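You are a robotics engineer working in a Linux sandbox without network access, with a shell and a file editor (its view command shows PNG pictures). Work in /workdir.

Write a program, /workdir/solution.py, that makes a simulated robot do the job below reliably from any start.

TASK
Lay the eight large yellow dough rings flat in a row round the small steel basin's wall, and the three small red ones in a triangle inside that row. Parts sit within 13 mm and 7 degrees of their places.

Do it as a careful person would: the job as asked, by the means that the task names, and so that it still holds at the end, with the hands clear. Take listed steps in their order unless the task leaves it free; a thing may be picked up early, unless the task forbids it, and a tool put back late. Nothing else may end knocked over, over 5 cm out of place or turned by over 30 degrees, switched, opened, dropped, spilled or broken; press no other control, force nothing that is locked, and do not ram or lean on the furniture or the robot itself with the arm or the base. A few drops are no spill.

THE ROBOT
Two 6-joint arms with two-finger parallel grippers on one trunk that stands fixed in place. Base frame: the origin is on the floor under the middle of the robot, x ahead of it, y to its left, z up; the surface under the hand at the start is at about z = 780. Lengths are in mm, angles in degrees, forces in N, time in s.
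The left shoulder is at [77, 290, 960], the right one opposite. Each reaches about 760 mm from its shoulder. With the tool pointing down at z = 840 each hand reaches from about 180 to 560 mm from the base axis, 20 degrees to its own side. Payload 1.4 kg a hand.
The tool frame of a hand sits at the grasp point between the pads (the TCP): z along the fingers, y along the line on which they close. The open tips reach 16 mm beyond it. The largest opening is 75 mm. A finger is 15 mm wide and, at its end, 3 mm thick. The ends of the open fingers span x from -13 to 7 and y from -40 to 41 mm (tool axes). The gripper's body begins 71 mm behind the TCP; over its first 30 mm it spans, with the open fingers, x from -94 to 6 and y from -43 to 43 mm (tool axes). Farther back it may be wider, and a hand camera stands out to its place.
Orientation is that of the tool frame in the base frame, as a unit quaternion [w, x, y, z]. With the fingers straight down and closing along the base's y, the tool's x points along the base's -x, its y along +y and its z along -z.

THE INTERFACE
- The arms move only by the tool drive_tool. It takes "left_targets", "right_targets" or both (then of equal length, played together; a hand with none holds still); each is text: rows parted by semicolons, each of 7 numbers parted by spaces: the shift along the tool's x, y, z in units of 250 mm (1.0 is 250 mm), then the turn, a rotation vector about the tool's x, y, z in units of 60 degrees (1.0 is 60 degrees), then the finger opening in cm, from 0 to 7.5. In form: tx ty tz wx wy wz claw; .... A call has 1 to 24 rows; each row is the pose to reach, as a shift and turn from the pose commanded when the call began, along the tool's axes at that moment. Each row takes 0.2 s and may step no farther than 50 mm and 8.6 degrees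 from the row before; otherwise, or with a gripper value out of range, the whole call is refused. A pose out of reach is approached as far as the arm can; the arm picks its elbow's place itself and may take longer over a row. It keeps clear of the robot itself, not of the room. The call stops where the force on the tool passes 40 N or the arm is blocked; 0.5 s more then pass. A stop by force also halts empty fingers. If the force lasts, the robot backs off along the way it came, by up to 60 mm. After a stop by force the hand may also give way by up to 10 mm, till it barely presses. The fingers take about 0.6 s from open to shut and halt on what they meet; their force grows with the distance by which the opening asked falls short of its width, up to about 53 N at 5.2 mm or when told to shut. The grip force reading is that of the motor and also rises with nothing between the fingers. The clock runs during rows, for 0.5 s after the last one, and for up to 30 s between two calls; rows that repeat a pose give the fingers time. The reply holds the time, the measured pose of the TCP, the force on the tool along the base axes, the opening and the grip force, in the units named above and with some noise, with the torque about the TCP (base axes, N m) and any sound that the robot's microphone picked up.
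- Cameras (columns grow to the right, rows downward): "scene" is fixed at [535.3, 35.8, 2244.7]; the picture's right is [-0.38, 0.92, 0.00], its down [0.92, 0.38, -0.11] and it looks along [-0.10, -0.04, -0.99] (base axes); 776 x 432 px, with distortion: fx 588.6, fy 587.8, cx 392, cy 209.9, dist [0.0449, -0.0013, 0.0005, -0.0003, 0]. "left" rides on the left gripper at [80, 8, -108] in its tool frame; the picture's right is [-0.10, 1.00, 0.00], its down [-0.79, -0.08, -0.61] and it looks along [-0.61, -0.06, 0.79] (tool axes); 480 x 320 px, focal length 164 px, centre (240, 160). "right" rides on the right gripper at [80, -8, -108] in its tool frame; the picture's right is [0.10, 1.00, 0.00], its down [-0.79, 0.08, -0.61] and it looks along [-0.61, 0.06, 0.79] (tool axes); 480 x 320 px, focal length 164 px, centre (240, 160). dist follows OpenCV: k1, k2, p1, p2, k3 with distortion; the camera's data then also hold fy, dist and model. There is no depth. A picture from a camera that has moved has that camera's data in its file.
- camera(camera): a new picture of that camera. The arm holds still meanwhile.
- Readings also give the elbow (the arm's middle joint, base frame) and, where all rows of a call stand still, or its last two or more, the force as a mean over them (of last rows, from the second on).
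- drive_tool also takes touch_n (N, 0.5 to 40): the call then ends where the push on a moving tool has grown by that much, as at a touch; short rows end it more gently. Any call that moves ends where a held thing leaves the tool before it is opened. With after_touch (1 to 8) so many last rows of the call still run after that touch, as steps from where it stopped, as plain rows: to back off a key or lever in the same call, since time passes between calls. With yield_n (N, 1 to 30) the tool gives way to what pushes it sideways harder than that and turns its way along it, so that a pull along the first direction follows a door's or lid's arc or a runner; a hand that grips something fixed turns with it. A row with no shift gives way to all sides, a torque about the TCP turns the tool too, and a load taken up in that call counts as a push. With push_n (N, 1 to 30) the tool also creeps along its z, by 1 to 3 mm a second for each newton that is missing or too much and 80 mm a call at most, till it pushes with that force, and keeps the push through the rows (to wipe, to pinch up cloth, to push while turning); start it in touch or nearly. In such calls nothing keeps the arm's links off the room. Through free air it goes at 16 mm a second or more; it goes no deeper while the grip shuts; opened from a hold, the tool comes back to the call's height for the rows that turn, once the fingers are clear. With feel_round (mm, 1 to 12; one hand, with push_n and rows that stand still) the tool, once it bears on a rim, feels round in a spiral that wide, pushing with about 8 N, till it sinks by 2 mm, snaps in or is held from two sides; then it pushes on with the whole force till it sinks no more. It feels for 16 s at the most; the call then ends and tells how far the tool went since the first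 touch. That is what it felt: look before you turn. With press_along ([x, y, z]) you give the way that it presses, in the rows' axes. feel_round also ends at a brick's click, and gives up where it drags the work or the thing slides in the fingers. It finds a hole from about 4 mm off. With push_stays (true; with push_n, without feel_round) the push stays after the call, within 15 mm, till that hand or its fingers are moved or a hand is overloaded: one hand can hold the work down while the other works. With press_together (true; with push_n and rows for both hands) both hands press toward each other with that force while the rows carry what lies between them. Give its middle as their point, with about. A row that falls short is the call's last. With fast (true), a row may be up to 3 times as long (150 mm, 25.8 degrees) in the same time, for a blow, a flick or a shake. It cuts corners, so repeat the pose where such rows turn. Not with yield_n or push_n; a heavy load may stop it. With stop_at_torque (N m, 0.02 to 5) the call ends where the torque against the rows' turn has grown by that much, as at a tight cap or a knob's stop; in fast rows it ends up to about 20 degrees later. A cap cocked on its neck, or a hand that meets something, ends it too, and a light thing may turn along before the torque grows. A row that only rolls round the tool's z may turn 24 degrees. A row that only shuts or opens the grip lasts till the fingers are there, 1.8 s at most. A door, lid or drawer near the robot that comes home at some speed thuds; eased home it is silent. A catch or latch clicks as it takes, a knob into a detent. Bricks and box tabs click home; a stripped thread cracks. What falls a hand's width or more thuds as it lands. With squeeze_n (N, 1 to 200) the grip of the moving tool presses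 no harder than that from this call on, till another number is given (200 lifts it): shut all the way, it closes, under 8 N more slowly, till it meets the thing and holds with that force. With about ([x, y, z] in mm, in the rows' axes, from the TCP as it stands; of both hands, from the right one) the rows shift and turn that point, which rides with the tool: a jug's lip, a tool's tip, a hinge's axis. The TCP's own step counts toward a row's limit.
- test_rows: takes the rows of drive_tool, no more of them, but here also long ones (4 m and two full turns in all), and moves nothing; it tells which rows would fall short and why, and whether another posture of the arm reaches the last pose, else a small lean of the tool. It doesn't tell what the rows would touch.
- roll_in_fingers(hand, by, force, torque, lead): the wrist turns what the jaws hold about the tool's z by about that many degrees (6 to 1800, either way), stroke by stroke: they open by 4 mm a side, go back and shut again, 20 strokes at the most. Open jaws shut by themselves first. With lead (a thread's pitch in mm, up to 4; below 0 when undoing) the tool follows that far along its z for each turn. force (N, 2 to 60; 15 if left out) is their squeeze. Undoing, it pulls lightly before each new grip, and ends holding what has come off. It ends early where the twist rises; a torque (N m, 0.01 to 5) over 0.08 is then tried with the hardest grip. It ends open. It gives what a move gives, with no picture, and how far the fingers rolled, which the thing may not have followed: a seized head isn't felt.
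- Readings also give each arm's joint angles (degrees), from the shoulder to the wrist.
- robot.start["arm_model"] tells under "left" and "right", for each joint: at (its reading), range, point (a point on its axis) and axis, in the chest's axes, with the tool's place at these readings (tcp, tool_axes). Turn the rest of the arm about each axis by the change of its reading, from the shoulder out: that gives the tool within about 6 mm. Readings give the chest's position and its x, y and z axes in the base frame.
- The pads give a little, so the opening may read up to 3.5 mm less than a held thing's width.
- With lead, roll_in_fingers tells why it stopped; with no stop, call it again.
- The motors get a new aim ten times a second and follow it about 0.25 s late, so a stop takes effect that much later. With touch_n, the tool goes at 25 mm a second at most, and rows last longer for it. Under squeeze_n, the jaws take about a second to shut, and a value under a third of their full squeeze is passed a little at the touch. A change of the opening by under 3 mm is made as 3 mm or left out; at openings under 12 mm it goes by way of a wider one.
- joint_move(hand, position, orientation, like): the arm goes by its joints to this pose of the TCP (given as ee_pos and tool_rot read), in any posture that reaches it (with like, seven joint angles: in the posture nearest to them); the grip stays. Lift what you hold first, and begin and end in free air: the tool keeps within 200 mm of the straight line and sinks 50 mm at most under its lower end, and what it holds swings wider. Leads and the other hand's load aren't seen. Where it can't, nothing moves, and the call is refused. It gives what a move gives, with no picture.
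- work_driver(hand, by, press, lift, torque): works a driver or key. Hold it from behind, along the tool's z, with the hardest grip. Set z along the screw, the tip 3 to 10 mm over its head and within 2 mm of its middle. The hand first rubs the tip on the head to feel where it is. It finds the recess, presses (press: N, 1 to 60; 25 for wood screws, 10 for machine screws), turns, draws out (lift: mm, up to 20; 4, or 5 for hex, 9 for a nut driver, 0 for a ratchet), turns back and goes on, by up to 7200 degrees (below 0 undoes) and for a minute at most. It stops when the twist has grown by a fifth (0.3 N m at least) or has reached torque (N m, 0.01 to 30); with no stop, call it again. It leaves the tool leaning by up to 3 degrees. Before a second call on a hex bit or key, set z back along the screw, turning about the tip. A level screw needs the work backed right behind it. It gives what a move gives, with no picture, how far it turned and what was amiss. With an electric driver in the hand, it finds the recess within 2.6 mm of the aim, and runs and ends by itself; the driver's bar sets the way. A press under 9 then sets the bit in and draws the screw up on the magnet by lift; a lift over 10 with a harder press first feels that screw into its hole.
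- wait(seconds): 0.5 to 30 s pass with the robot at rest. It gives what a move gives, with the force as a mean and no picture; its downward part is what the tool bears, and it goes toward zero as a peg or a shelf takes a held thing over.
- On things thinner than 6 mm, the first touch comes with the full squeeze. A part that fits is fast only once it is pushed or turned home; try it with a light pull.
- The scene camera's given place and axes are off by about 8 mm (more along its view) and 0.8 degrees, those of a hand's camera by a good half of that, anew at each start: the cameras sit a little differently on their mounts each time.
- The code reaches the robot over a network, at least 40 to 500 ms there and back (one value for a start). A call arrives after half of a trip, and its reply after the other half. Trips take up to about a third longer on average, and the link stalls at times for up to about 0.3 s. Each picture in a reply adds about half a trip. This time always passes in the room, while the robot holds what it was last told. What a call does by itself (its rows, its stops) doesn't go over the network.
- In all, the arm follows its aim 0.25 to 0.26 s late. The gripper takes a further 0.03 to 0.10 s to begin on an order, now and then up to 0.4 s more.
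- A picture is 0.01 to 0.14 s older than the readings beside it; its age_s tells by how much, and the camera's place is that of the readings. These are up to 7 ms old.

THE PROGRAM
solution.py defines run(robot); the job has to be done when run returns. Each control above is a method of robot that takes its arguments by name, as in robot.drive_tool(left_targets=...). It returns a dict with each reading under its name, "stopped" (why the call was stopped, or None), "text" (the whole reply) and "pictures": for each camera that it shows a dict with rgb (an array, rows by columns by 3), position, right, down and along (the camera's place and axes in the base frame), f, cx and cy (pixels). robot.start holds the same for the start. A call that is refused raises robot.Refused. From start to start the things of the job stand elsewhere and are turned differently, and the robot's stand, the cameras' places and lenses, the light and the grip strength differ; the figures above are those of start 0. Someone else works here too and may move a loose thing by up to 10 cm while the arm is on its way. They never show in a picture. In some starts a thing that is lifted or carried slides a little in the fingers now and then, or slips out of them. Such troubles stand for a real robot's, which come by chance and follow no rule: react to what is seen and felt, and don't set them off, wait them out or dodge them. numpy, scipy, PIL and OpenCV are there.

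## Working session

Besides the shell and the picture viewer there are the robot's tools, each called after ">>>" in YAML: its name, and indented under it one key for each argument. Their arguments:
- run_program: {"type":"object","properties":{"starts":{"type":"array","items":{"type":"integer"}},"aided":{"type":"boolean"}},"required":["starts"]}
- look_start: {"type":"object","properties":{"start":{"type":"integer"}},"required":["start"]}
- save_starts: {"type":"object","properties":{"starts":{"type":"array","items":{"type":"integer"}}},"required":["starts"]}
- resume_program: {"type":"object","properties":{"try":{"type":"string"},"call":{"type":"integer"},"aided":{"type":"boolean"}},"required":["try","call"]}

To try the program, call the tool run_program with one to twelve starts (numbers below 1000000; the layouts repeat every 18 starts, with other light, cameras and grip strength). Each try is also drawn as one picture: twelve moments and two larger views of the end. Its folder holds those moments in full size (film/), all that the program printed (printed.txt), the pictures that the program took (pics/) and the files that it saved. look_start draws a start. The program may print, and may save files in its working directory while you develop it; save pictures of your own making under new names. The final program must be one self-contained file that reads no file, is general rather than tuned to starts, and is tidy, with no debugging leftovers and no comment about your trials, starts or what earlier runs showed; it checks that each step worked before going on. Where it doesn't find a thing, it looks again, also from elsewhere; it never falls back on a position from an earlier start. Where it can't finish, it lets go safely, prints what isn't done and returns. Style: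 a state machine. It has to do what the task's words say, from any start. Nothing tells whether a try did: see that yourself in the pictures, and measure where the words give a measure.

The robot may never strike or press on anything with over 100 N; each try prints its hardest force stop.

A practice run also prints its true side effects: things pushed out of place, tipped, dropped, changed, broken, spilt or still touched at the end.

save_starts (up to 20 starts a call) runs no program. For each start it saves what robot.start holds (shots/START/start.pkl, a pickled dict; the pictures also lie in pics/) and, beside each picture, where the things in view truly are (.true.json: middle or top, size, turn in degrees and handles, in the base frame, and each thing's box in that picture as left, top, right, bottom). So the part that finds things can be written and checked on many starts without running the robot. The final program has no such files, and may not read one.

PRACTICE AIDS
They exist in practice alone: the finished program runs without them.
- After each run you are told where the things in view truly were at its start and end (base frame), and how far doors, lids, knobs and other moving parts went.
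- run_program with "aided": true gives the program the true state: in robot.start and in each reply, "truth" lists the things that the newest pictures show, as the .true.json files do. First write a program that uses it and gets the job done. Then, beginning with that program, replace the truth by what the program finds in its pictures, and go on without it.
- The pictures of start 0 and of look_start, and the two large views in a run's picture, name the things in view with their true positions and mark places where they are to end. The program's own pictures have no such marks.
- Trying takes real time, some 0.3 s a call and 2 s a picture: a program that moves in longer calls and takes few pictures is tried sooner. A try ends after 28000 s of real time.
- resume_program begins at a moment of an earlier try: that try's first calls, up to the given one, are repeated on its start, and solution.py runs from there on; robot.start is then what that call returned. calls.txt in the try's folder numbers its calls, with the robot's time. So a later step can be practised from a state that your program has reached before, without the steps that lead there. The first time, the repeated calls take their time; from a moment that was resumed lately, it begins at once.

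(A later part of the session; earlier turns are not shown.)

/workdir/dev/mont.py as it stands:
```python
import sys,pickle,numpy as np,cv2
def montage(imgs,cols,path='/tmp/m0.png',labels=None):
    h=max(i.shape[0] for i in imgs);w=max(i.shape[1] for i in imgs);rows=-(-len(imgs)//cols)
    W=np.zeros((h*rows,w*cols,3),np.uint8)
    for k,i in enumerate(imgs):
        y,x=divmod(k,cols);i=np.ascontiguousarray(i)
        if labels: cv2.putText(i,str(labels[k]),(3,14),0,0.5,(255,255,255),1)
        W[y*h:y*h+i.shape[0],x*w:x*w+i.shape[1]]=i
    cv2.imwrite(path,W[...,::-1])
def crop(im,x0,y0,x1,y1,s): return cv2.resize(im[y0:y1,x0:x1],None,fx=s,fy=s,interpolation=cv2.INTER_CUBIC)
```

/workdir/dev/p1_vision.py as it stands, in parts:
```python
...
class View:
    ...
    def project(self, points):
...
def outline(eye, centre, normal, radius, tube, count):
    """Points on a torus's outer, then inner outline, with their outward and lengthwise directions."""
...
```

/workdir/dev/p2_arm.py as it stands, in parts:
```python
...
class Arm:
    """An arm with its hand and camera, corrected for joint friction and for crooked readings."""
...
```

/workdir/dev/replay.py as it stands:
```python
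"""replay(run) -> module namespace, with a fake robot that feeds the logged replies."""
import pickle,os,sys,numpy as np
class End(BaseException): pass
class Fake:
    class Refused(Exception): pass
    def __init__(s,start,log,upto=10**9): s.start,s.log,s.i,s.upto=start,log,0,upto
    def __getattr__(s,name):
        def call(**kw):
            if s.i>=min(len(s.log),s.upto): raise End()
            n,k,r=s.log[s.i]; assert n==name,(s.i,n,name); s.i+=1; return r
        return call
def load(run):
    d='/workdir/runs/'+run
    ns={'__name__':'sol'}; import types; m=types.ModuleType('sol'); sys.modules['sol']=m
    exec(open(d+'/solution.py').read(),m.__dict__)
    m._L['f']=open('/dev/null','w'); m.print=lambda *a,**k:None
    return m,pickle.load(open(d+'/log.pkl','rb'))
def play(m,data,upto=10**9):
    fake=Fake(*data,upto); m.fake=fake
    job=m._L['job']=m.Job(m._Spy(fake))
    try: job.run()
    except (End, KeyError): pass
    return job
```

>>> run_program:
  starts: [1,2,3,4,6,8,10,12,13,15,16,17]
  aided: true

```text
start 1: the program ran to its end; ended at 1703 s after 856 calls; force stops 0; side effects: none; picture: runs/042_start1/film.png
truly, at the start (base frame, mm): small steel basin middle [638.0, -56.0, 799.0], turned -88.0 degrees; large yellow dough ring middle [479.0, 403.0, 797.0], turned -171.0 degrees; large yellow dough ring middle [476.0, 320.0, 797.0], turned -136.0 degrees; large yellow dough ring middle [479.0, 235.0, 797.0], turned -163.0 degrees; large yellow dough ring middle [436.0, 90.0, 792.0], turned -100.0 degrees; large yellow dough ring middle [572.0, 440.0, 797.0], turned -93.0 degrees; large yellow dough ring middle [566.0, 318.0, 797.0], turned -165.0 degrees; large yellow dough ring middle [566.0, 231.0, 797.0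], turned -13.0 degrees; large yellow dough ring middle [564.0, 148.0, 797.0], turned -74.0 degrees; small red dough ring middle [479.0, -324.0, 793.0], turned 20.0 degrees; small red dough ring middle [562.0, -362.0, 797.0], turned 174.0 degrees; small red dough ring middle [560.0, -448.0, 797.0], turned -63.0 degrees; bottle cap middle [560.0, 692.0, 1028.0], turned -90.0 degrees; narrow pastry board middle [534.0, -348.0, 786.0], turned -87.0 degrees; wide pastry board middle [520.0, 275.0, 786.0], turned -90.0 degrees; green water bottle middle [560.0, 692.0, 907.0], turned -90.0 degrees
truly, at the end (base frame, mm): small steel basin middle [556.0, -38.0, 799.0], turned -91.0 degrees; large yellow dough ring middle [558.0, 31.0, 789.0], turned 91.0 degrees; large yellow dough ring middle [553.0, -115.0, 789.0], turned -150.0 degrees; large yellow dough ring middle [605.0, -97.0, 789.0], turned 162.0 degrees; large yellow dough ring middle [629.0, -39.0, 789.0], turned -18.0 degrees; large yellow dough ring middle [578.0, 39.0, 802.0], turned -122.0 degrees; large yellow dough ring middle [515.0, 21.0, 798.0], turned 103.0 degrees; large yellow dough ring middle [541.0, 27.0, 799.0], turned -66.0 degrees; large yellow dough ring middle [611.0, 11.0, 789.0], turned -71.0 degrees; small red dough ring middle [544.0, -18.0, 789.0], turned 54.0 degrees; small red dough ring middle [542.0, -64.0, 789.0], turned 161.0 degrees; small red dough ring middle [575.0, -39.0, 789.0], turned -23.0 degrees; wide pastry board middle [520.0, 275.0, 786.0], turned -90.0 degrees; narrow pastry board middle [536.0, -343.0, 786.0], turned -88.0 degrees; dough scrap middle [876.0, 83.0, 794.0]; steel mixing bowl middle [936.0, 98.0, 821.0], turned -90.0 degrees
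truly, parts that move: hanging ring turns from -1 (shut) to 100 (open) degrees: -0.4 at the start, -0.4 to -0.4 on the way, -0.4 at the end; kitchen scale tare button slides from 0 (shut) to 2 (open) mm: -0 at the start, -0 to -0 on the way, -0 at the end
carry was cut short: the ring is no longer in the fingers
carry was cut short: the ring is no longer in the fingers
^^^^
  File "solution.py", line 679, in drive
    reply = self.robot.drive_tool(**{self.side + "_targets": text}, **options)
  File "solution.py", line 1757, in call
    if _L["clock"] > LIMIT: raise KeyError("dev limit")
                            ^^^^^^^^^^^^^^^^^^^^^^^^^^^
KeyError: 'dev limit'

clock 1702 calls 856 real 2606

start 2: the program ran to its end; ended at 1702 s after 927 calls; force stops 0; side effects: none; picture: runs/042_start2/film.png
truly, at the start (base frame, mm): small steel basin middle [559.0, -148.0, 799.0], turned -3.0 degrees; large yellow dough ring middle [383.0, 325.0, 793.0], turned 58.0 degrees; large yellow dough ring middle [430.0, 225.0, 797.0], turned -138.0 degrees; large yellow dough ring middle [429.0, 141.0, 797.0], turned -166.0 degrees; large yellow dough ring middle [422.0, 52.0, 797.0], turned 7.0 degrees; large yellow dough ring middle [516.0, 352.0, 796.0], turned -15.0 degrees; large yellow dough ring middle [562.0, 233.0, 795.0], turned -57.0 degrees; large yellow dough ring middle [516.0, 133.0, 797.0], turned -15.0 degrees; large yellow dough ring middle [518.0, 29.0, 797.0], turned -87.0 degrees; small red dough ring middle [486.0, -545.0, 793.0], turned -68.0 degrees; small red dough ring middle [497.0, -394.0, 797.0], turned 107.0 degrees; small red dough ring middle [466.0, -475.0, 797.0], turned 108.0 degrees; bottle cap middle [510.0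, 592.0, 1028.0], turned -90.0 degrees; green water bottle middle [510.0, 592.0, 907.0], turned -90.0 degrees; narrow pastry board middle [471.0, -420.0, 786.0], turned -87.0 degrees; wide pastry board middle [472.0, 179.0, 786.0], turned -93.0 degrees
truly, at the end (base frame, mm): small steel basin middle [546.0, -205.0, 799.0], turned -34.0 degrees; large yellow dough ring middle [600.0, -155.0, 789.0], turned -10.0 degrees; large yellow dough ring middle [489.0, -256.0, 789.0], turned -67.0 degrees; large yellow dough ring middle [470.0, -201.0, 789.0], turned 138.0 degrees; large yellow dough ring middle [542.0, -279.0, 789.0], turned -24.0 degrees; large yellow dough ring middle [554.0, -130.0, 789.0], turned -72.0 degrees; large yellow dough ring middle [496.0, -148.0, 789.0], turned 145.0 degrees; large yellow dough ring middle [593.0, -263.0, 789.0], turned -89.0 degrees; large yellow dough ring middle [613.0, -207.0, 789.0], turned 180.0 degrees; small red dough ring middle [460.0, -525.0, 797.0], turned -41.0 degrees; small red dough ring middle [522.0, -225.0, 789.0], turned 135.0 degrees; small red dough ring middle [562.0, -218.0, 789.0], turned -131.0 degrees; narrow pastry board middle [442.0, -426.0, 786.0], turned -75.0 degrees
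truly, parts that move: kitchen scale tare button slides from 0 (shut) to 2 (open) mm: -0 at the start, -0 to -0 on the way, -0 at the end; hanging ring turns from -1 (shut) to 100 (open) degrees: -0.4 at the start, -0.4 to -0.4 on the way, -0.4 at the end
^^^^
  File "solution.py", line 679, in drive
    reply = self.robot.drive_tool(**{self.side + "_targets": text}, **options)
  File "solution.py", line 1757, in call
    if _L["clock"] > LIMIT: raise KeyError("dev limit")
                            ^^^^^^^^^^^^^^^^^^^^^^^^^^^
KeyError: 'dev limit'

clock 1702 calls 927 real 2477

start 3: the program ran to its end; ended at 969 s after 552 calls; force stops 0; side effects: none; picture: runs/042_start3/film.png
truly, at the start (base frame, mm): small steel basin middle [439.0, -159.0, 799.0], turned -89.0 degrees; large yellow dough ring middle [362.0, 355.0, 797.0], turned -178.0 degrees; large yellow dough ring middle [305.0, 276.0, 796.0], turned 58.0 degrees; large yellow dough ring middle [383.0, 193.0, 797.0], turned 6.0 degrees; large yellow dough ring middle [287.0, 93.0, 797.0], turned 15.0 degrees; large yellow dough ring middle [463.0, 362.0, 797.0], turned -67.0 degrees; large yellow dough ring middle [465.0, 274.0, 797.0], turned 156.0 degrees; large yellow dough ring middle [462.0, 175.0, 797.0], turned 65.0 degrees; large yellow dough ring middle [463.0, 90.0, 793.0], turned 12.0 degrees; small red dough ring middle [342.0, -360.0, 797.0], turned -164.0 degrees; small red dough ring middle [484.0, -385.0, 785.0], turned 150.0 degrees; small red dough ring middle [335.0, -543.0, 797.0], turned -168.0 degrees; wide pastry board middle [385.0, 223.0, 786.0], turned -98.0 degrees; narrow pastry board middle [351.0, -428.0, 786.0], turned -84.0 degrees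; striped board middle [672.0, 259.0, 788.0], turned -73.0 degrees
truly, at the end (base frame, mm): small steel basin middle [438.0, -158.0, 799.0], turned -89.0 degrees; large yellow dough ring middle [436.0, -81.0, 789.0], turned 140.0 degrees; large yellow dough ring middle [363.0, -157.0, 789.0], turned 150.0 degrees; large yellow dough ring middle [492.0, -212.0, 789.0], turned -102.0 degrees; large yellow dough ring middle [512.0, -158.0, 789.0], turned -130.0 degrees; large yellow dough ring middle [385.0, -213.0, 789.0], turned -110.0 degrees; large yellow dough ring middle [385.0, -105.0, 789.0], turned -130.0 degrees; large yellow dough ring middle [437.0, -234.0, 789.0], turned 111.0 degrees; large yellow dough ring middle [488.0, -108.0, 789.0], turned 34.0 degrees; small red dough ring middle [461.0, -157.0, 789.0], turned -21.0 degrees; small red dough ring middle [425.0, -179.0, 789.0], turned -89.0 degrees; small red dough ring middle [426.0, -134.0, 789.0], turned -73.0 degrees; green water bottle middle [410.0, 592.0, 907.0], turned -90.0 degrees; narrow pastry board middle [351.0, -428.0, 786.0], turned -84.0 degrees
truly, parts that move: hanging ring turns from -1 (shut) to 100 (open) degrees: -0.4 at the start, -0.4 to -0.4 on the way, -0.4 at the end; kitchen scale tare button slides from 0 (shut) to 2 (open) mm: -0 at the start, -0 to -0 on the way, -0 at the end
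All rings lie in their places.
clock 969 calls 552 real 1553

start 4: the program ran to its end; ended at 1552 s after 839 calls; force stops 0; side effects: none; picture: runs/042_start4/film.png
truly, at the start (base frame, mm): small steel basin middle [390.0, -143.0, 799.0], turned 6.0 degrees; large yellow dough ring middle [243.0, 354.0, 794.0], turned -117.0 degrees; large yellow dough ring middle [236.0, 246.0, 797.0], turned -94.0 degrees; large yellow dough ring middle [267.0, 148.0, 797.0], turned -166.0 degrees; large yellow dough ring middle [239.0, 53.0, 797.0], turned 127.0 degrees; large yellow dough ring middle [395.0, 358.0, 793.0], turned 36.0 degrees; large yellow dough ring middle [404.0, 221.0, 794.0], turned 23.0 degrees; large yellow dough ring middle [354.0, 139.0, 797.0], turned -16.0 degrees; large yellow dough ring middle [389.0, 47.0, 796.0], turned -166.0 degrees; small red dough ring middle [339.0, -358.0, 795.0], turned -122.0 degrees; small red dough ring middle [343.0, -472.0, 795.0], turned -54.0 degrees; small red dough ring middle [321.0, -554.0, 797.0], turned 151.0 degrees; bottle cap middle [360.0, 592.0, 1028.0], turned -90.0 degrees; green water bottle middle [360.0, 592.0, 907.0], turned -90.0 degrees; narrow pastry board middle [292.0, -442.0, 786.0], turned -88.0 degrees; wide pastry board middle [310.0, 185.0, 786.0], turned -93.0 degrees
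truly, at the end (base frame, mm): small steel basin middle [388.0, -143.0, 799.0], turned 6.0 degrees; large yellow dough ring middle [243.0, 354.0, 794.0], turned -118.0 degrees; large yellow dough ring middle [334.0, -197.0, 789.0], turned -148.0 degrees; large yellow dough ring middle [437.0, -90.0, 789.0], turned -125.0 degrees; large yellow dough ring middle [386.0, -219.0, 789.0], turned 164.0 degrees; large yellow dough ring middle [386.0, -67.0, 789.0], turned -40.0 degrees; large yellow dough ring middle [336.0, -88.0, 789.0], turned -11.0 degrees; large yellow dough ring middle [461.0, -143.0, 789.0], turned -71.0 degrees; large yellow dough ring middle [435.0, -194.0, 789.0], turned 94.0 degrees; small red dough ring middle [375.0, -164.0, 789.0], turned -36.0 degrees; small red dough ring middle [376.0, -122.0, 789.0], turned -86.0 degrees; small red dough ring middle [414.0, -143.0, 789.0], turned -105.0 degrees; bottle cap middle [360.0, 592.0, 1028.0], turned -90.0 degrees; green water bottle middle [360.0, 592.0, 907.0], turned -90.0 degrees; narrow pastry board middle [292.0, -442.0, 786.0], turned -88.0 degrees
truly, parts that move: pail handle turns from 0 (shut) to 200 (open) degrees: -0 at the start, -0 to -0 on the way, -0 at the end; hanging ring turns from -1 (shut) to 100 (open) degrees: -0.4 at the start, -0.4 to -0.4 on the way, -0.4 at the end; kitchen scale tare button slides from 0 (shut) to 2 (open) mm: -0 at the start, -0 to -0 on the way, -0 at the end
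Not done: 1 of the 8 yellow rings are not flat in their places.
clock 1552 calls 839 real 2146

start 6: the program ran to its end; ended at 1029 s after 494 calls; force stops 0; side effects: none; picture: runs/042_start6/film.png
truly, at the start (base frame, mm): small steel basin middle [376.0, -44.0, 799.0], turned -95.0 degrees; large yellow dough ring middle [258.0, 451.0, 797.0], turned -152.0 degrees; large yellow dough ring middle [269.0, 334.0, 797.0], turned -134.0 degrees; large yellow dough ring middle [273.0, 250.0, 797.0], turned -162.0 degrees; large yellow dough ring middle [224.0, 156.0, 794.0], turned 0.0 degrees; large yellow dough ring middle [405.0, 421.0, 793.0], turned -43.0 degrees; large yellow dough ring middle [359.0, 334.0, 797.0], turned -163.0 degrees; large yellow dough ring middle [361.0, 248.0, 797.0], turned -11.0 degrees; large yellow dough ring middle [405.0, 170.0, 795.0], turned 15.0 degrees; small red dough ring middle [352.0, -257.0, 791.0], turned 153.0 degrees; small red dough ring middle [278.0, -259.0, 797.0], turned 71.0 degrees; small red dough ring middle [304.0, -422.0, 797.0], turned 49.0 degrees; wide pastry board middle [314.0, 291.0, 786.0], turned -89.0 degrees; narrow pastry board middle [288.0, -323.0, 786.0], turned -95.0 degrees; striped board middle [622.0, 359.0, 788.0], turned -73.0 degrees; dough scrap middle [676.0, 83.0, 794.0]
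truly, at the end (base frame, mm): small steel basin middle [376.0, -45.0, 799.0], turned -94.0 degrees; large yellow dough ring middle [321.0, -99.0, 789.0], turned -157.0 degrees; large yellow dough ring middle [373.0, -119.0, 789.0], turned -98.0 degrees; large yellow dough ring middle [427.0, 9.0, 789.0], turned 110.0 degrees; large yellow dough ring middle [224.0, 156.0, 793.0], turned 0.0 degrees; large yellow dough ring middle [322.0, 6.0, 789.0], turned -94.0 degrees; large yellow dough ring middle [452.0, -45.0, 789.0], turned 66.0 degrees; large yellow dough ring middle [373.0, 31.0, 789.0], turned -50.0 degrees; large yellow dough ring middle [427.0, -95.0, 789.0], turned -47.0 degrees; small red dough ring middle [363.0, -22.0, 789.0], turned 96.0 degrees; small red dough ring middle [402.0, -44.0, 789.0], turned 48.0 degrees; small red dough ring middle [364.0, -67.0, 789.0], turned -179.0 degrees; bottle cap middle [360.0, 692.0, 1028.0], turned -90.0 degrees; green water bottle middle [360.0, 692.0, 907.0], turned -90.0 degrees; narrow pastry board middle [288.0, -323.0, 786.0], turned -95.0 degrees; wide pastry board middle [314.0, 291.0, 786.0], turned -89.0 degrees
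truly, parts that move: hanging ring turns from -1 (shut) to 100 (open) degrees: -0.4 at the start, -0.4 to -0.4 on the way, -0.4 at the end; kitchen scale tare button slides from 0 (shut) to 2 (open) mm: -0 at the start, -0 to -0 on the way, -0 at the end
Not done: 1 of the 8 yellow rings are not flat in their places.
clock 1028 calls 494 real 1512

start 8: the program ran to its end; ended at 1702 s after 895 calls; force stops 0; side effects: none; picture: runs/042_start8/film.png
truly, at the start (base frame, mm): small steel basin middle [565.0, -131.0, 799.0], turned -88.0 degrees; large yellow dough ring middle [387.0, 348.0, 797.0], turned 178.0 degrees; large yellow dough ring middle [397.0, 245.0, 797.0], turned 164.0 degrees; large yellow dough ring middle [417.0, 147.0, 797.0], turned -65.0 degrees; large yellow dough ring middle [407.0, 54.0, 797.0], turned 14.0 degrees; large yellow dough ring middle [548.0, 350.0, 796.0], turned -90.0 degrees; large yellow dough ring middle [545.0, 251.0, 797.0], turned 0.0 degrees; large yellow dough ring middle [552.0, 140.0, 797.0], turned 14.0 degrees; large yellow dough ring middle [520.0, 43.0, 797.0], turned -74.0 degrees; small red dough ring middle [407.0, -335.0, 797.0], turned 137.0 degrees; small red dough ring middle [451.0, -397.0, 797.0], turned 81.0 degrees; small red dough ring middle [467.0, -552.0, 794.0], turned 120.0 degrees; bottle cap middle [510.0, 592.0, 1028.0], turned -90.0 degrees; green water bottle middle [510.0, 592.0, 907.0], turned -90.0 degrees; wide pastry board middle [470.0, 199.0, 786.0], turned -87.0 degrees; narrow pastry board middle [450.0, -427.0, 786.0], turned -83.0 degrees
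truly, at the end (base frame, mm): small steel basin middle [568.0, -134.0, 799.0], turned -89.0 degrees; large yellow dough ring middle [470.0, 144.0, 797.0], turned 158.0 degrees; large yellow dough ring middle [447.0, 71.0, 797.0], turned 128.0 degrees; large yellow dough ring middle [616.0, -189.0, 789.0], turned -93.0 degrees; large yellow dough ring middle [640.0, -138.0, 789.0], turned 5.0 degrees; large yellow dough ring middle [557.0, 355.0, 793.0], turned -98.0 degrees; large yellow dough ring middle [560.0, -210.0, 789.0], turned 20.0 degrees; large yellow dough ring middle [521.0, 68.0, 797.0], turned 8.0 degrees; large yellow dough ring middle [616.0, -84.0, 789.0], turned 8.0 degrees; small red dough ring middle [407.0, -335.0, 797.0], turned 137.0 degrees; small red dough ring middle [451.0, -397.0, 797.0], turned 81.0 degrees; small red dough ring middle [467.0, -552.0, 794.0], turned 120.0 degrees; bottle cap middle [510.0, 592.0, 1028.0], turned -90.0 degrees; narrow pastry board middle [450.0, -427.0, 786.0], turned -83.0 degrees; green water bottle middle [510.0, 592.0, 907.0], turned -90.0 degrees
truly, parts that move: kitchen scale tare button slides from 0 (shut) to 2 (open) mm: -0 at the start, -0 to -0 on the way, -0 at the end
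carry was cut short: the ring is no longer in the fingers
^^^^
  File "solution.py", line 679, in drive
    reply = self.robot.drive_tool(**{self.side + "_targets": text}, **options)
  File "solution.py", line 1757, in call
    if _L["clock"] > LIMIT: raise KeyError("dev limit")
                            ^^^^^^^^^^^^^^^^^^^^^^^^^^^
KeyError: 'dev limit'

clock 1702 calls 895 real 2520

start 10: the program ran to its end; ended at 856 s after 482 calls; force stops 0; side effects: none; picture: runs/042_start10/film.png
truly, at the start (base frame, mm): small steel basin middle [501.0, -150.0, 799.0], turned -90.0 degrees; large yellow dough ring middle [422.0, 306.0, 797.0], turned -169.0 degrees; large yellow dough ring middle [420.0, 222.0, 797.0], turned -134.0 degrees; large yellow dough ring middle [425.0, 137.0, 797.0], turned -162.0 degrees; large yellow dough ring middle [425.0, 49.0, 797.0], turned 12.0 degrees; large yellow dough ring middle [547.0, 355.0, 792.0], turned -33.0 degrees; large yellow dough ring middle [552.0, 269.0, 794.0], turned -60.0 degrees; large yellow dough ring middle [513.0, 136.0, 797.0], turned -11.0 degrees; large yellow dough ring middle [524.0, 29.0, 797.0], turned 64.0 degrees; small red dough ring middle [496.0, -350.0, 797.0], turned -126.0 degrees; small red dough ring middle [430.0, -429.0, 797.0], turned 179.0 degrees; small red dough ring middle [499.0, -518.0, 797.0], turned -89.0 degrees; wide pastry board middle [466.0, 178.0, 786.0], turned -89.0 degrees; narrow pastry board middle [466.0, -453.0, 786.0], turned -88.0 degrees
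truly, at the end (base frame, mm): small steel basin middle [501.0, -152.0, 799.0], turned -90.0 degrees; large yellow dough ring middle [502.0, -228.0, 789.0], turned 5.0 degrees; large yellow dough ring middle [447.0, -206.0, 789.0], turned -97.0 degrees; large yellow dough ring middle [550.0, -101.0, 789.0], turned -131.0 degrees; large yellow dough ring middle [578.0, -150.0, 789.0], turned -18.0 degrees; large yellow dough ring middle [430.0, -153.0, 789.0], turned -64.0 degrees; large yellow dough ring middle [450.0, -95.0, 789.0], turned -122.0 degrees; large yellow dough ring middle [502.0, -76.0, 789.0], turned 135.0 degrees; large yellow dough ring middle [552.0, -203.0, 789.0], turned -24.0 degrees; small red dough ring middle [528.0, -152.0, 789.0], turned -75.0 degrees; small red dough ring middle [489.0, -133.0, 789.0], turned -143.0 degrees; small red dough ring middle [488.0, -173.0, 789.0], turned -124.0 degrees; green water bottle middle [510.0, 592.0, 907.0], turned -90.0 degrees; narrow pastry board middle [465.0, -453.0, 786.0], turned -87.0 degrees
truly, parts that move: kitchen scale tare button slides from 0 (shut) to 2 (open) mm: -0 at the start, -0 to -0 on the way, -0 at the end; hanging ring turns from -1 (shut) to 100 (open) degrees: -0.4 at the start, -0.4 to -0.4 on the way, -0.4 at the end
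All rings lie in their places.
clock 855 calls 482 real 1350

start 12: the program ran to its end; ended at 1702 s after 721 calls; force stops 0; side effects: none; picture: runs/042_start12/film.png
truly, at the start (base frame, mm): small steel basin middle [577.0, -163.0, 799.0], turned -91.0 degrees; large yellow dough ring middle [468.0, 343.0, 797.0], turned -69.0 degrees; large yellow dough ring middle [473.0, 224.0, 797.0], turned -136.0 degrees; large yellow dough ring middle [486.0, 142.0, 797.0], turned 99.0 degrees; large yellow dough ring middle [458.0, 38.0, 797.0], turned -157.0 degrees; large yellow dough ring middle [594.0, 313.0, 797.0], turned -155.0 degrees; large yellow dough ring middle [563.0, 222.0, 797.0], turned -165.0 degrees; large yellow dough ring middle [581.0, 130.0, 797.0], turned 119.0 degrees; large yellow dough ring middle [549.0, 26.0, 797.0], turned 62.0 degrees; small red dough ring middle [468.0, -379.0, 797.0], turned 4.0 degrees; small red dough ring middle [522.0, -527.0, 797.0], turned 15.0 degrees; small red dough ring middle [549.0, -396.0, 797.0], turned -6.0 degrees; bottle cap middle [560.0, 592.0, 1028.0], turned -90.0 degrees; green water bottle middle [560.0, 592.0, 907.0], turned -90.0 degrees; narrow pastry board middle [512.0, -460.0, 786.0], turned -87.0 degrees; wide pastry board middle [517.0, 179.0, 786.0], turned -90.0 degrees
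truly, at the end (base frame, mm): small steel basin middle [540.0, -169.0, 799.0], turned -91.0 degrees; large yellow dough ring middle [469.0, 347.0, 797.0], turned -69.0 degrees; large yellow dough ring middle [473.0, 229.0, 797.0], turned -136.0 degrees; large yellow dough ring middle [486.0, 146.0, 797.0], turned 98.0 degrees; large yellow dough ring middle [485.0, 43.0, 797.0], turned -171.0 degrees; large yellow dough ring middle [595.0, 317.0, 797.0], turned -155.0 degrees; large yellow dough ring middle [563.0, 226.0, 797.0], turned -165.0 degrees; large yellow dough ring middle [580.0, 134.0, 797.0], turned 119.0 degrees; large yellow dough ring middle [603.0, -167.0, 789.0], turned 38.0 degrees; small red dough ring middle [468.0, -379.0, 797.0], turned 4.0 degrees; small red dough ring middle [522.0, -527.0, 797.0], turned 15.0 degrees; small red dough ring middle [549.0, -396.0, 797.0], turned -6.0 degrees; narrow pastry board middle [512.0, -460.0, 786.0], turned -87.0 degrees; wide pastry board middle [517.0, 184.0, 786.0], turned -91.0 degrees; steel mixing bowl middle [935.0, -2.0, 821.0], turned -90.0 degrees; dough lump middle [930.0, 38.0, 812.0]
truly, parts that move: hanging ring turns from -1 (shut) to 100 (open) degrees: -0.4 at the start, -0.4 to -0.4 on the way, -0.4 at the end; kitchen scale tare button slides from 0 (shut) to 2 (open) mm: -0 at the start, -0 to -0 on the way, -0 at the end
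^^^^
  File "solution.py", line 679, in drive
    reply = self.robot.drive_tool(**{self.side + "_targets": text}, **options)
  File "solution.py", line 1757, in call
    if _L["clock"] > LIMIT: raise KeyError("dev limit")
                            ^^^^^^^^^^^^^^^^^^^^^^^^^^^
KeyError: 'dev limit'

clock 1702 calls 721 real 2236

start 13: the program ran to its end; ended at 812 s after 509 calls; force stops 0; side effects: none; picture: runs/042_start13/film.png
truly, at the start (base frame, mm): small steel basin middle [398.0, -1.0, 799.0], turned 91.0 degrees; large yellow dough ring middle [305.0, 456.0, 797.0], turned 91.0 degrees; large yellow dough ring middle [297.0, 370.0, 797.0], turned 66.0 degrees; large yellow dough ring middle [345.0, 289.0, 797.0], turned -158.0 degrees; large yellow dough ring middle [349.0, 200.0, 797.0], turned 15.0 degrees; large yellow dough ring middle [397.0, 497.0, 797.0], turned -47.0 degrees; large yellow dough ring middle [445.0, 384.0, 797.0], turned -50.0 degrees; large yellow dough ring middle [454.0, 294.0, 797.0], turned -167.0 degrees; large yellow dough ring middle [467.0, 212.0, 797.0], turned 82.0 degrees; small red dough ring middle [415.0, -195.0, 793.0], turned 146.0 degrees; small red dough ring middle [400.0, -262.0, 793.0], turned 152.0 degrees; small red dough ring middle [362.0, -327.0, 797.0], turned 157.0 degrees; wide pastry board middle [382.0, 332.0, 786.0], turned -85.0 degrees; narrow pastry board middle [343.0, -269.0, 786.0], turned -105.0 degrees; striped board middle [672.0, 409.0, 788.0], turned -73.0 degrees
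truly, at the end (base frame, mm): small steel basin middle [396.0, -2.0, 799.0], turned 91.0 degrees; large yellow dough ring middle [443.0, -55.0, 789.0], turned -5.0 degrees; large yellow dough ring middle [321.0, -1.0, 789.0], turned 88.0 degrees; large yellow dough ring middle [466.0, -3.0, 789.0], turned 154.0 degrees; large yellow dough ring middle [450.0, 52.0, 789.0], turned -123.0 degrees; large yellow dough ring middle [343.0, 52.0, 789.0], turned -89.0 degrees; large yellow dough ring middle [397.0, 75.0, 789.0], turned -140.0 degrees; large yellow dough ring middle [342.0, -55.0, 789.0], turned -175.0 degrees; large yellow dough ring middle [392.0, -78.0, 789.0], turned 165.0 degrees; small red dough ring middle [382.0, 20.0, 789.0], turned 95.0 degrees; small red dough ring middle [382.0, -23.0, 789.0], turned -162.0 degrees; small red dough ring middle [418.0, -4.0, 789.0], turned -173.0 degrees; bottle cap middle [410.0, 742.0, 1028.0], turned -90.0 degrees; green water bottle middle [410.0, 742.0, 907.0], turned -90.0 degrees; wide pastry board middle [382.0, 332.0, 786.0], turned -85.0 degrees; narrow pastry board middle [341.0, -271.0, 786.0], turned -105.0 degrees
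truly, parts that move: hanging ring turns from -1 (shut) to 100 (open) degrees: -0.4 at the start, -0.4 to -0.4 on the way, -0.4 at the end; kitchen scale tare button slides from 0 (shut) to 2 (open) mm: -0 at the start, -0 to -0 on the way, -0 at the end
carry was cut short: the ring is no longer in the fingers
All rings lie in their places.
clock 812 calls 509 real 1343

start 15: the program ran to its end; ended at 750 s after 407 calls; force stops 0; side effects: none; picture: runs/042_start15/film.png
truly, at the start (base frame, mm): small steel basin middle [497.0, -150.0, 799.0], turned 8.0 degrees; large yellow dough ring middle [353.0, 360.0, 792.0], turned 175.0 degrees; large yellow dough ring middle [384.0, 223.0, 797.0], turned -136.0 degrees; large yellow dough ring middle [386.0, 138.0, 797.0], turned -163.0 degrees; large yellow dough ring middle [382.0, 50.0, 797.0], turned 10.0 degrees; large yellow dough ring middle [497.0, 322.0, 797.0], turned -138.0 degrees; large yellow dough ring middle [481.0, 208.0, 797.0], turned 85.0 degrees; large yellow dough ring middle [473.0, 134.0, 797.0], turned -13.0 degrees; large yellow dough ring middle [470.0, 51.0, 797.0], turned -75.0 degrees; small red dough ring middle [447.0, -326.0, 797.0], turned -81.0 degrees; small red dough ring middle [458.0, -476.0, 797.0], turned 23.0 degrees; small red dough ring middle [410.0, -547.0, 793.0], turned -78.0 degrees; bottle cap middle [460.0, 592.0, 1028.0], turned -90.0 degrees; green water bottle middle [460.0, 592.0, 907.0], turned -90.0 degrees; wide pastry board middle [428.0, 178.0, 786.0], turned -90.0 degrees; narrow pastry board middle [446.0, -429.0, 786.0], turned -84.0 degrees
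truly, at the end (base frame, mm): small steel basin middle [497.0, -150.0, 799.0], turned 8.0 degrees; large yellow dough ring middle [495.0, -74.0, 789.0], turned 10.0 degrees; large yellow dough ring middle [443.0, -203.0, 789.0], turned 18.0 degrees; large yellow dough ring middle [547.0, -96.0, 789.0], turned -147.0 degrees; large yellow dough ring middle [571.0, -145.0, 789.0], turned 59.0 degrees; large yellow dough ring middle [424.0, -148.0, 789.0], turned -113.0 degrees; large yellow dough ring middle [444.0, -95.0, 789.0], turned 35.0 degrees; large yellow dough ring middle [496.0, -224.0, 789.0], turned 11.0 degrees; large yellow dough ring middle [551.0, -204.0, 789.0], turned 111.0 degrees; small red dough ring middle [484.0, -172.0, 789.0], turned -2.0 degrees; small red dough ring middle [520.0, -151.0, 789.0], turned 131.0 degrees; small red dough ring middle [485.0, -123.0, 789.0], turned -180.0 degrees; bottle cap middle [460.0, 592.0, 1028.0], turned -90.0 degrees; green water bottle middle [460.0, 592.0, 907.0], turned -90.0 degrees; narrow pastry board middle [446.0, -429.0, 786.0], turned -84.0 degrees
truly, parts that move: kitchen scale tare button slides from 0 (shut) to 2 (open) mm: -0 at the start, -0 to -0 on the way, -0 at the end; hanging ring turns from -1 (shut) to 100 (open) degrees: -0.4 at the start, -0.4 to -0.4 on the way, -0.4 at the end
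All rings lie in their places.
clock 750 calls 407 real 1206

start 16: the program ran to its end; ended at 863 s after 473 calls; force stops 0; side effects: none; picture: runs/042_start16/film.png
truly, at the start (base frame, mm): small steel basin middle [460.0, -150.0, 799.0], turned -90.0 degrees; large yellow dough ring middle [375.0, 333.0, 797.0], turned -21.0 degrees; large yellow dough ring middle [332.0, 220.0, 795.0], turned -113.0 degrees; large yellow dough ring middle [379.0, 135.0, 797.0], turned -163.0 degrees; large yellow dough ring middle [376.0, 46.0, 797.0], turned 10.0 degrees; large yellow dough ring middle [464.0, 361.0, 793.0], turned -47.0 degrees; large yellow dough ring middle [502.0, 271.0, 797.0], turned 143.0 degrees; large yellow dough ring middle [466.0, 131.0, 797.0], turned -13.0 degrees; large yellow dough ring middle [496.0, 15.0, 795.0], turned -4.0 degrees; small red dough ring middle [442.0, -320.0, 797.0], turned 104.0 degrees; small red dough ring middle [351.0, -454.0, 792.0], turned 163.0 degrees; small red dough ring middle [375.0, -556.0, 792.0], turned -58.0 degrees; wide pastry board middle [420.0, 175.0, 786.0], turned -90.0 degrees; narrow pastry board middle [405.0, -425.0, 786.0], turned -90.0 degrees
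truly, at the end (base frame, mm): small steel basin middle [459.0, -176.0, 799.0], turned -89.0 degrees; large yellow dough ring middle [406.0, -231.0, 789.0], turned -57.0 degrees; large yellow dough ring middle [460.0, -252.0, 789.0], turned -8.0 degrees; large yellow dough ring middle [508.0, -120.0, 789.0], turned -163.0 degrees; large yellow dough ring middle [535.0, -177.0, 789.0], turned 24.0 degrees; large yellow dough ring middle [457.0, -100.0, 789.0], turned 157.0 degrees; large yellow dough ring middle [384.0, -171.0, 789.0], turned 124.0 degrees; large yellow dough ring middle [408.0, -121.0, 789.0], turned -64.0 degrees; large yellow dough ring middle [515.0, -227.0, 789.0], turned -76.0 degrees; small red dough ring middle [483.0, -177.0, 789.0], turned -137.0 degrees; small red dough ring middle [447.0, -199.0, 789.0], turned -154.0 degrees; small red dough ring middle [454.0, -154.0, 789.0], turned -48.0 degrees; green water bottle middle [460.0, 592.0, 907.0], turned -90.0 degrees; narrow pastry board middle [404.0, -425.0, 786.0], turned -90.0 degrees
truly, parts that move: hanging ring turns from -1 (shut) to 100 (open) degrees: -0.4 at the start, -0.4 to -0.4 on the way, -0.4 at the end; kitchen scale tare button slides from 0 (shut) to 2 (open) mm: -0 at the start, -0 to -0 on the way, -0 at the end
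carry was cut short: the ring is no longer in the fingers
All rings lie in their places.
clock 863 calls 473 real 1349

start 17: the program ran to its end; ended at 1542 s after 805 calls; force stops 2, the hardest at 40 N; side effects: none; picture: runs/042_start17/film.png
truly, at the start (base frame, mm): small steel basin middle [360.0, -150.0, 799.0], turned -90.0 degrees; large yellow dough ring middle [283.0, 325.0, 797.0], turned 177.0 degrees; large yellow dough ring middle [244.0, 215.0, 797.0], turned 86.0 degrees; large yellow dough ring middle [231.0, 127.0, 795.0], turned -43.0 degrees; large yellow dough ring middle [276.0, 46.0, 797.0], turned 10.0 degrees; large yellow dough ring middle [382.0, 358.0, 793.0], turned 63.0 degrees; large yellow dough ring middle [366.0, 218.0, 797.0], turned -165.0 degrees; large yellow dough ring middle [366.0, 131.0, 797.0], turned -13.0 degrees; large yellow dough ring middle [384.0, 22.0, 797.0], turned -125.0 degrees; small red dough ring middle [280.0, -359.0, 793.0], turned 37.0 degrees; small red dough ring middle [360.0, -456.0, 797.0], turned -111.0 degrees; small red dough ring middle [348.0, -519.0, 797.0], turned -71.0 degrees; wide pastry board middle [320.0, 175.0, 786.0], turned -90.0 degrees; narrow pastry board middle [320.0, -474.0, 786.0], turned -94.0 degrees; kitchen scale tare button middle [604.0, -555.0, 799.0], slid to -0.0 (shut 0.0, open 2.0)
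truly, at the end (base frame, mm): small steel basin middle [399.0, -257.0, 799.0], turned -64.0 degrees; large yellow dough ring middle [328.0, -284.0, 789.0], turned -28.0 degrees; large yellow dough ring middle [368.0, -190.0, 789.0], turned 19.0 degrees; large yellow dough ring middle [209.0, 82.0, 785.0], turned -83.0 degrees; large yellow dough ring middle [462.0, -226.0, 789.0], turned 99.0 degrees; large yellow dough ring middle [423.0, -185.0, 789.0], turned -108.0 degrees; large yellow dough ring middle [363.0, -325.0, 789.0], turned 178.0 degrees; large yellow dough ring middle [423.0, -326.0, 789.0], turned 17.0 degrees; large yellow dough ring middle [468.0, -285.0, 789.0], turned -122.0 degrees; small red dough ring middle [384.0, -238.0, 789.0], turned -169.0 degrees; small red dough ring middle [420.0, -257.0, 789.0], turned -82.0 degrees; small red dough ring middle [385.0, -279.0, 789.0], turned -19.0 degrees; narrow pastry board middle [319.0, -483.0, 786.0], turned -96.0 degrees
truly, parts that move: kitchen scale tare button slides from 0 (shut) to 2 (open) mm: -0 at the start, -0 to -0 on the way, -0 at the end; hanging ring turns from -1 (shut) to 100 (open) degrees: -0.4 at the start, -0.4 to -0.4 on the way, -0.4 at the end
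carry was cut short: stopped in row 15 (right hand): the force on the tool passed its limit at 40 N (the readings are from after the stop); the commanded pose is now the measured one
lay was cut short: stopped in row 8 (right hand): the force on the tool passed its limit at 40 N (the readings are from after the stop); the commanded pose is now the measured one
Not done: 1 of the 8 yellow rings are not flat in their places.
clock 1542 calls 805 real 2167
```

```bash
cd /workdir/runs; grep -v "fingers\|near\|in basin\|stop at\|STOPPED" 042_start12/dbg.txt | cut -c1-210 | sed -n 1,110p
```

```text
== SURVEY t=0 call=0
  scene scale 0.9842 turn -0.27
  table [ 588.4 -175.8] 11 placed 0 phase {'yellow': 0, 'red': 0} basin err [0.2 1.3] TRUE 
== CALIBRATE t=8 call=5
left seen 4 rim [ 584.4 -165.9  815.6] pairs 2 tips [1, 1] mount [-2.7  0.6 -1.1] offsets [-0.5  0.4 -0.1 -0.5 -1.4  5.2] [ 2.4 -4.2 -0.2]
left seen 7 rim None pairs 6 tips [1, 2] mount [-2.4  0.7 -1.4] offsets [-1.2  1.7 -2.2  1.3 -2.6  4.8] [  4.9 -12.4   1. ]
left seen 9 rim None pairs 5 tips [2, 2] mount [-2.2  0.6 -1.6] offsets [-1.2  2.  -2.7  1.7 -2.6  5.2] [  5.4 -13.    1.3]
left seen 8 rim [ 591.5 -182.6  812.9] pairs 7 tips [2, 2] mount [-2.2  0.6 -1.6] offsets [-1.2  1.8 -2.6  2.2 -3.   5.2] [  8.4 -11.7   2.4]
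right seen 3 rim [ 531.6 -169.1  791. ] pairs 2 tips [1, 0] mount [-4.7 -3.4 -3.4] offsets [ 0.2 -0.8 -1.1 -1.6  0.5 -2.7] [ 3.7 -6.8 -0.2]
right seen 3 rim None pairs 3 tips [1, 0] mount [-4.7 -3.4 -3.4] offsets [-0.2 -0.7 -1.4 -2.4  0.5 -3.6] [-5.  -5.6 -0.1]
right seen 4 rim None pairs 4 tips [1, 0] mount [-4.7 -3.4 -3.4] offsets [-0.3 -0.7 -1.4 -2.6  0.4 -3.8] [-5.8 -4.5 -0.2]
right seen 2 rim [ 590.3 -173.6  814.6] pairs 2 tips [2, 1] mount [-6.9 -4.  -0.3] offsets [ 0.8 -1.2  0.2 -4.2  0.9 -2.5] [ -5.6 -12.3  -0.1]
right seen 1 rim [ 597.7 -178.2  807.4] pairs 1 tips [3, 2] mount [-6.9 -4.1  0.1] offsets [ 0.3 -1.2  0.3 -4.5  0.2 -2.9] [ -7.1 -10.7   0. ]
== SURVEY t=105 call=54
  table [ 588.4 -175.8] 11 placed 0 phase {'yellow': 0, 'red': 0} basin err [0.2 1.3] TRUE 
== DECIDE t=105 call=55
  slide [-49.2  -8.7   0. ] right
== SLIDE t=105 call=55
  rim [5.3 1.8 2.4]
== SURVEY t=129 call=64
  table [ 552.  -181.7] 11 placed 0 phase {'yellow': 0, 'red': 0} basin err [0.2 1.1] TRUE 
== DECIDE t=135 call=67
  transfer right yellow [471.5  21.1 797. ] tilt 0 -> [ 627.  -181.7  789. ]  cost 2.7 slant -20 wrist [-14.   -4.8 -17. ] tries 0
== APPROACH t=135 call=67
  hover d [6.5 8.6 4.2] tilt 2 dir 172 q 0.85 guess tilt 0 dir 0 true d [0.5 0.2 0. ] tilt 0
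== GRASP t=147 call=71
  low 26 miss [-1.7 -2.   0.9] d [-2.5 -1.6  2.3] tilt 2 dir -173 q 0.82 guess tilt 0 dir 0 true d [0.5 0.2 0. ] tilt 0
  low 13 miss [0.5 1.1 3.4] d [-0.2 -0.8  1.5] tilt 2 dir -175 q 0.77 guess tilt 0 dir 0 true d [0.5 0.2 0. ] tilt 0
  down [-3.1  0.5 -1.8] True bend 32
  held [-1.   0.  12.9] [-20.   0.] -> d [5.  0.7 0.1] [-0.7 -0.9] q 0.82 sq 1.6 w 49.8 exp tilt 1 true d [13.5  0.8 -3.8] tilt 0
== CARRY t=161 call=82
  drop wrist [-24.9  -1.7  -4.1] closing vs radial -78 back vs inward 168 ring tilt 10 clear wall 14.2 rings 99.0
  held [-1.   0.  12.9] [-20.   0.] -> d [ 5.3  0.2 -0.6] [-0.7  0.1] q 0.86 sq 1.6 w 49.8 exp tilt 11 true d [16.9  1.1 -7.8] tilt 10
  rim [5.1 1.3 2.3]
  target [0. 0. 0.] gap 1.3
== LAY t=165 call=84
  low 26 miss [-2.6  1.3 -3.1]
  held [-1.   0.  12.9] [-20.   0.] -> d [ 5.   0.4 -1.2] [-1.5  0.7] q 0.71 sq 1.4 w 49.8 exp tilt 9 true d [10.4  2.8 -5.9] tilt 8
  rim [-1.2 -0.5  0.2]
  target [0. 0. 0.] gap 1.3
  low 13 miss [-0.6 -2.9 -0.4]
  held [-1.   0.  12.9] [-20.   0.] -> d [4.1 0.6 0.4] [-1.1  0.5] q 0.79 sq 1.6 w 49.8 exp tilt 10 true d [10.6  1.9 -5.3] tilt 9
  rim [-0.6 -0.6 -0.4]
  target [0. 0. 0.] gap 1.3
  laid [ 0.9 -0.4 -4.3] False bend 25
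== SURVEY t=178 call=93
  LAYERR yellow basin [ 8.   1.5 -4.6] tilt 0 basin moved 0.0
  table [ 552.  -181.8] 11 placed 0 phase {'yellow': 0, 'red': 0} basin err [0.2 1. ] TRUE r67.0/a1/z789.0/t0
== DECIDE t=184 call=96
  transfer right yellow [ 617.5 -181.6  789. ] tilt 0 -> [ 627.  -181.8  789. ]  cost 4.5 slant -30 wrist [-25.    4.7   7. ] tries 1
== APPROACH t=184 call=96
  hover d [ 5.4  0.7 -0.7] tilt 1 dir -56 q 0.80 guess tilt 0 dir 0 true d [ 0.2 -0.5  0. ] tilt 0
== GRASP t=196 call=100
  low 26 miss [ 1.  -0.2  1.6] d [ 0.7  1.  -1.5] tilt 1 dir -115 q 0.72 guess tilt 0 dir 0 true d [ 0.2 -0.5  0. ] tilt 0
  low 13 miss [-2.7  0.8 -0.4] d [ 2.4  0.3 -1.6] tilt 1 dir -136 q 0.69 guess tilt 0 dir 0 true d [ 0.2 -0.5  0. ] tilt 0
  down [-2.3  0.2  0.5] True bend 33
  held [-1.   0.  13.7] [-30.   0.] -> d [ 3.5  0.2 -1.9] [-1.  0.] q 0.87 sq 0.7 w 50.0 exp tilt 1 true d [ 8.4  4.1 -4.9] tilt 0
== CARRY t=210 call=111
  drop wrist [-25.7  -1.8  -4.1] closing vs radial -78 back vs inward 168 ring tilt 0 clear wall 12.8 rings 99.0
  held [-1.   0.  13.7] [-30.   0.] -> d [ 3.5 -0.1 -2. ] [-1.6 -0.3] q 0.87 sq 0.9 w 50.0 exp tilt 0 true d [ 8.1  2.5 -5.2] tilt 1
  rim [-1.6 -1.3  1.5]
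  target [0. 0. 0.] gap 1.3
== LAY t=213 call=113
  low 26 miss [ 0.7 -3.7  1.7]
  held [-1.   0.  13.7] [-30.   0.] -> d [ 3.7 -0.  -2.7] [-1.1  0.7] q 0.70 sq 0.7 w 50.0 exp tilt 0 true d [ 8.3  0.5 -5.9] tilt 0
  rim [-1.7  0.5 -0.1]
  target [0. 0. 0.] gap 1.3
  low 13 miss [-0.5 -0.2  1.7]
  held [-1.   0.  13.7] [-30.   0.] -> d [ 2.2  0.4 -0.5] [-1.7 -0.1] q 0.76 sq 0.7 w 50.0 exp tilt 0 true d [ 9.3  2.  -7.3] tilt 0
  rim [-1.6  0.2 -0.6]
  target [0. 0. 0.] gap 1.3
  laid [-0.8 -1.  -3.1] False bend 33
== SURVEY t=225 call=121
  LAYERR yellow basin [11.3  2.4 -6.5] tilt 0 basin moved 0.1
  table [ 552.  -181.6] 11 placed 0 phase {'yellow': 0, 'red': 0} basin err [0.3 1.2] TRUE r63.0/a1/z789.0/t0
== DECIDE t=231 call=124
  transfer right yellow [ 613.5 -181.8  789. ] tilt 0 -> [ 627.  -181.6  789. ]  cost 3.9 slant -25 wrist [-20.6  -1.9  -4.4] tries 2
== APPROACH t=231 call=124
  hover NONE guess tilt 0 dir 0 true d [ 0.3 -0.3  0. ] tilt 0
right seen 3 rim [ 510.  -194.4  792.6] pairs 2 tips [3, 2] mount [-6.9 -4.1  0.1] offsets [-0.5  0.5 -1.  -4.5 -1.5 -3.1] [-11.  -13.2   2.3]
  hover d [13.1  2.5  0.5] tilt 1 dir -115 q 0.86 guess tilt 0 dir 0 true d [ 0.3 -0.3  0. ] tilt 0
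== GRASP t=245 call=130
  low 26 miss [0.8 1.9 1.1] d [ 1.7 -1.3  1. ] tilt 1 dir -137 q 0.81 guess tilt 0 dir 0 true d [ 0.3 -0.3  0. ] tilt 0
  low 13 miss [ 3.6 -1.4  2.4] d [ 0.   0.9 -0. ] tilt 2 dir -151 q 0.78 guess tilt 0 dir 0 true d [ 0.3 -0.3  0. ] tilt 0
  down [ 4.3 -0.7 -1.6] True bend 16
  held [-1.   0.  13.3] [-25.   0.] -> d [-0.4 -0.1 -0.8] [-2.2 -0.7] q 0.81 sq 0.2 w 50.2 exp tilt 11 true d [-36.2   1.9 -35. ] tilt 2
== CARRY t=259 call=141
  drop wrist [-25.3   1.3   1.9] closing vs radial -72 back vs inward 162 ring tilt 5 clear wall 12.7 rings 99.0
  held [-1.   0.  13.3] [-25.   0.] -> d [-0.8  0.1  0.1] [-1.9 -0.4] q 0.82 sq 1.0 w 50.2 exp tilt 10 true d [ 37.7   5.5 -10.5] tilt 10
  rim None
== CARRY t=261 call=143
  drop wrist [-19.7  -7.4 -15.8] closing vs radial 10 back vs inward 100 ring tilt 0 clear wall 55.7 rings 18.6
  held [-1.   0.  13.3] [-25.   0.] -> d [-1.1  0.6  0.9] [-1.  -0.7] q 0.73 sq 0.8 w 50.2 exp tilt 3 true d [ 3.4 -0.7 -0. ] tilt 2
  target [0. 0. 0.] gap 8.4
== LAY t=266 call=145
  low 26 miss [ 0.1 -2.6 -3.4]
  held [-1.   0.  13.3] [-25.   0.] -> d [-2.5  1.3  3. ] [ 0.4 -1.9] q 0.68 sq 0.8 w 50.2 exp tilt 2 true d [ 3.3 -1.8  0.3] tilt 1
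  target [0. 0. 0.] gap 8.4
  low 13 miss [-1.3 -0.4 -2.7]
  held [-1.   0.  13.3] [-25.   0.] -> d [ 0.2 -0.4 -1.6] [-1.2  0.4] q 0.73 sq 0.3 w 50.2 exp tilt 3 true d [ 3.  -1.5  0.6] tilt 2
  target [0. 0. 0.] gap 8.4
  laid [ 0.9 -0.1  1.6] True bend 27
== SURVEY t=277 call=153
  LAYERR yellow board [ 1.8 -1.2 -0.9] tilt 0 basin moved 0.0
  table [ 552.1 -181.6] 11 placed 0 phase {'yellow': 0, 'red': 0} basin err [0.3 1.2] TRUE 
== DECIDE t=283 call=156
  transfer right yellow [560.   13.8 797. ] tilt 0 -> [ 627.1 -181.6  789. ]  cost 6.5 slant -35 wrist [-30.   -7.1 -11. ] tries 0
== APPROACH t=283 call=156
  hover d [ 6.9  5.5 -2.7] tilt 2 dir -74 q 0.83 guess tilt 0 dir 0 true d [-0.4 -0.8  0. ] tilt 0
== GRASP t=296 call=160
```

```bash
cd /workdir/dev; cat > v_look.py <<'E'
"""v_look.py RUN call call ... : hand pictures with the fitted outlines."""
from mont import *
from replay import *
run=sys.argv[1]; want=list(map(int,sys.argv[2:])); m,data=load(run); out={}
def draw(im,v,pts,col,S):
    for p in v.project(pts):
        if np.isfinite(p).all() and abs(p).max()<5000: cv2.circle(im,(int((p[0]+.5)*S),int((p[1]+.5)*S)),1,col,-1)
S=1.5
def canvas(v):
    k=getattr(v,'call',None)
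    if k in want and k not in out: out[k]=cv2.resize(data[1][k][2]['pictures'][v.cam]['rgb'],None,fx=S,fy=S,interpolation=cv2.INTER_CUBIC)
    return out.get(k)
look0=m.Arm.look
def look(self):
    v=look0(self); v.call=m.fake.i-1; v.cam=self.side; canvas(v); return v
m.Arm.look=look
def wrap(name,col):
    f=getattr(m,name)
    def g(view,*a,**k):
        r=f(view,*a,**k); im=canvas(view)
        if im is not None:
            if name=='locate_basin':
                draw(im,view,m.outline(view.position,a[0],m.UP,m.RIM_RADIUS,m.RIM_TUBE,60)[0][:60],(255,0,255),S)
                if r: draw(im,view,m.outline(view.position,r.centre,m.UP,m.RIM_RADIUS,m.RIM_TUBE,120)[0][:120],col,S)
            elif r: draw(im,view,m.outline(view.position,r.centre,r.normal,r.radius,m.TUBE,30)[0],col,S)
        return r
    setattr(m,name,g)
wrap('locate_basin',(0,255,0)); wrap('locate_ring',(0,120,255))
play(m,data,max(want)+2)
montage([out[k] for k in want if k in out],2,labels=[k for k in want if k in out]); print([k for k in want if k in out])
E
grep -n camera ../runs/042_start12/calls.txt | cut -c1-60 | sed -n 1,45p | awk '{print $1,$2,$3,$4,$5,$6}' | tr '\n' ';'; head -3 ../runs/042_start12/calls.txt
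```

```text
5:5 8.6 s camera  ;8:8 20.6 s camera  ;10:10 22.1 s camera  ;13:13 28.1 s camera  ;15:15 29.7 s camera  ;19:19 39.5 s camera  ;21:21 41.0 s camera  ;24:24 47.7 s camera  ;29:29 62.1 s camera  ;31:31 63.7 s camera  ;34:34 71.1 s camera  ;36:36 72.6 s camera  ;40:40 82.3 s camera  ;42:42 83.9 s camera  ;45:45 90.0 s camera  ;47:47 91.5 s camera  ;50:50 97.1 s camera  ;52:52 98.6 s camera  ;55:55 105.6 s camera  ;59:59 116.7 s camera  ;67:67 134.9 s camera  ;71:71 147.3 s camera  ;73:73 149.7 s camera  ;75:75 151.8 s camera  ;82:82 160.7 s camera  ;84:84 164.7 s camera  ;86:86 167.1 s camera  ;88:88 169.3 s camera  ;96:96 184.6 s camera  ;100:100 196.5 s camera  ;102:102 198.9 s camera  ;104:104 201.1 s camera  ;111:111 210.7 s camera  ;113:113 213.1 s camera  ;115:115 215.7 s camera  ;117:117 217.9 s camera  ;124:124 231.5 s camera  ;128:128 242.6 s camera  ;130:130 244.8 s camera  ;132:132 247.3 s camera  ;134:134 249.5 s camera  ;141:141 258.8 s camera  ;143:143 261.6 s camera  ;145:145 265.8 s camera  ;147:147 268.1 s camera  ;1 2.9 s drive_tool
2 4.3 s joint_move
3 6.5 s drive_tool
```

```bash
cd /workdir/dev; export OMP_NUM_THREADS=1; python v_look.py 042_start12 28 83 87 142
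```

```text
[28, 83, 87, 142]
```

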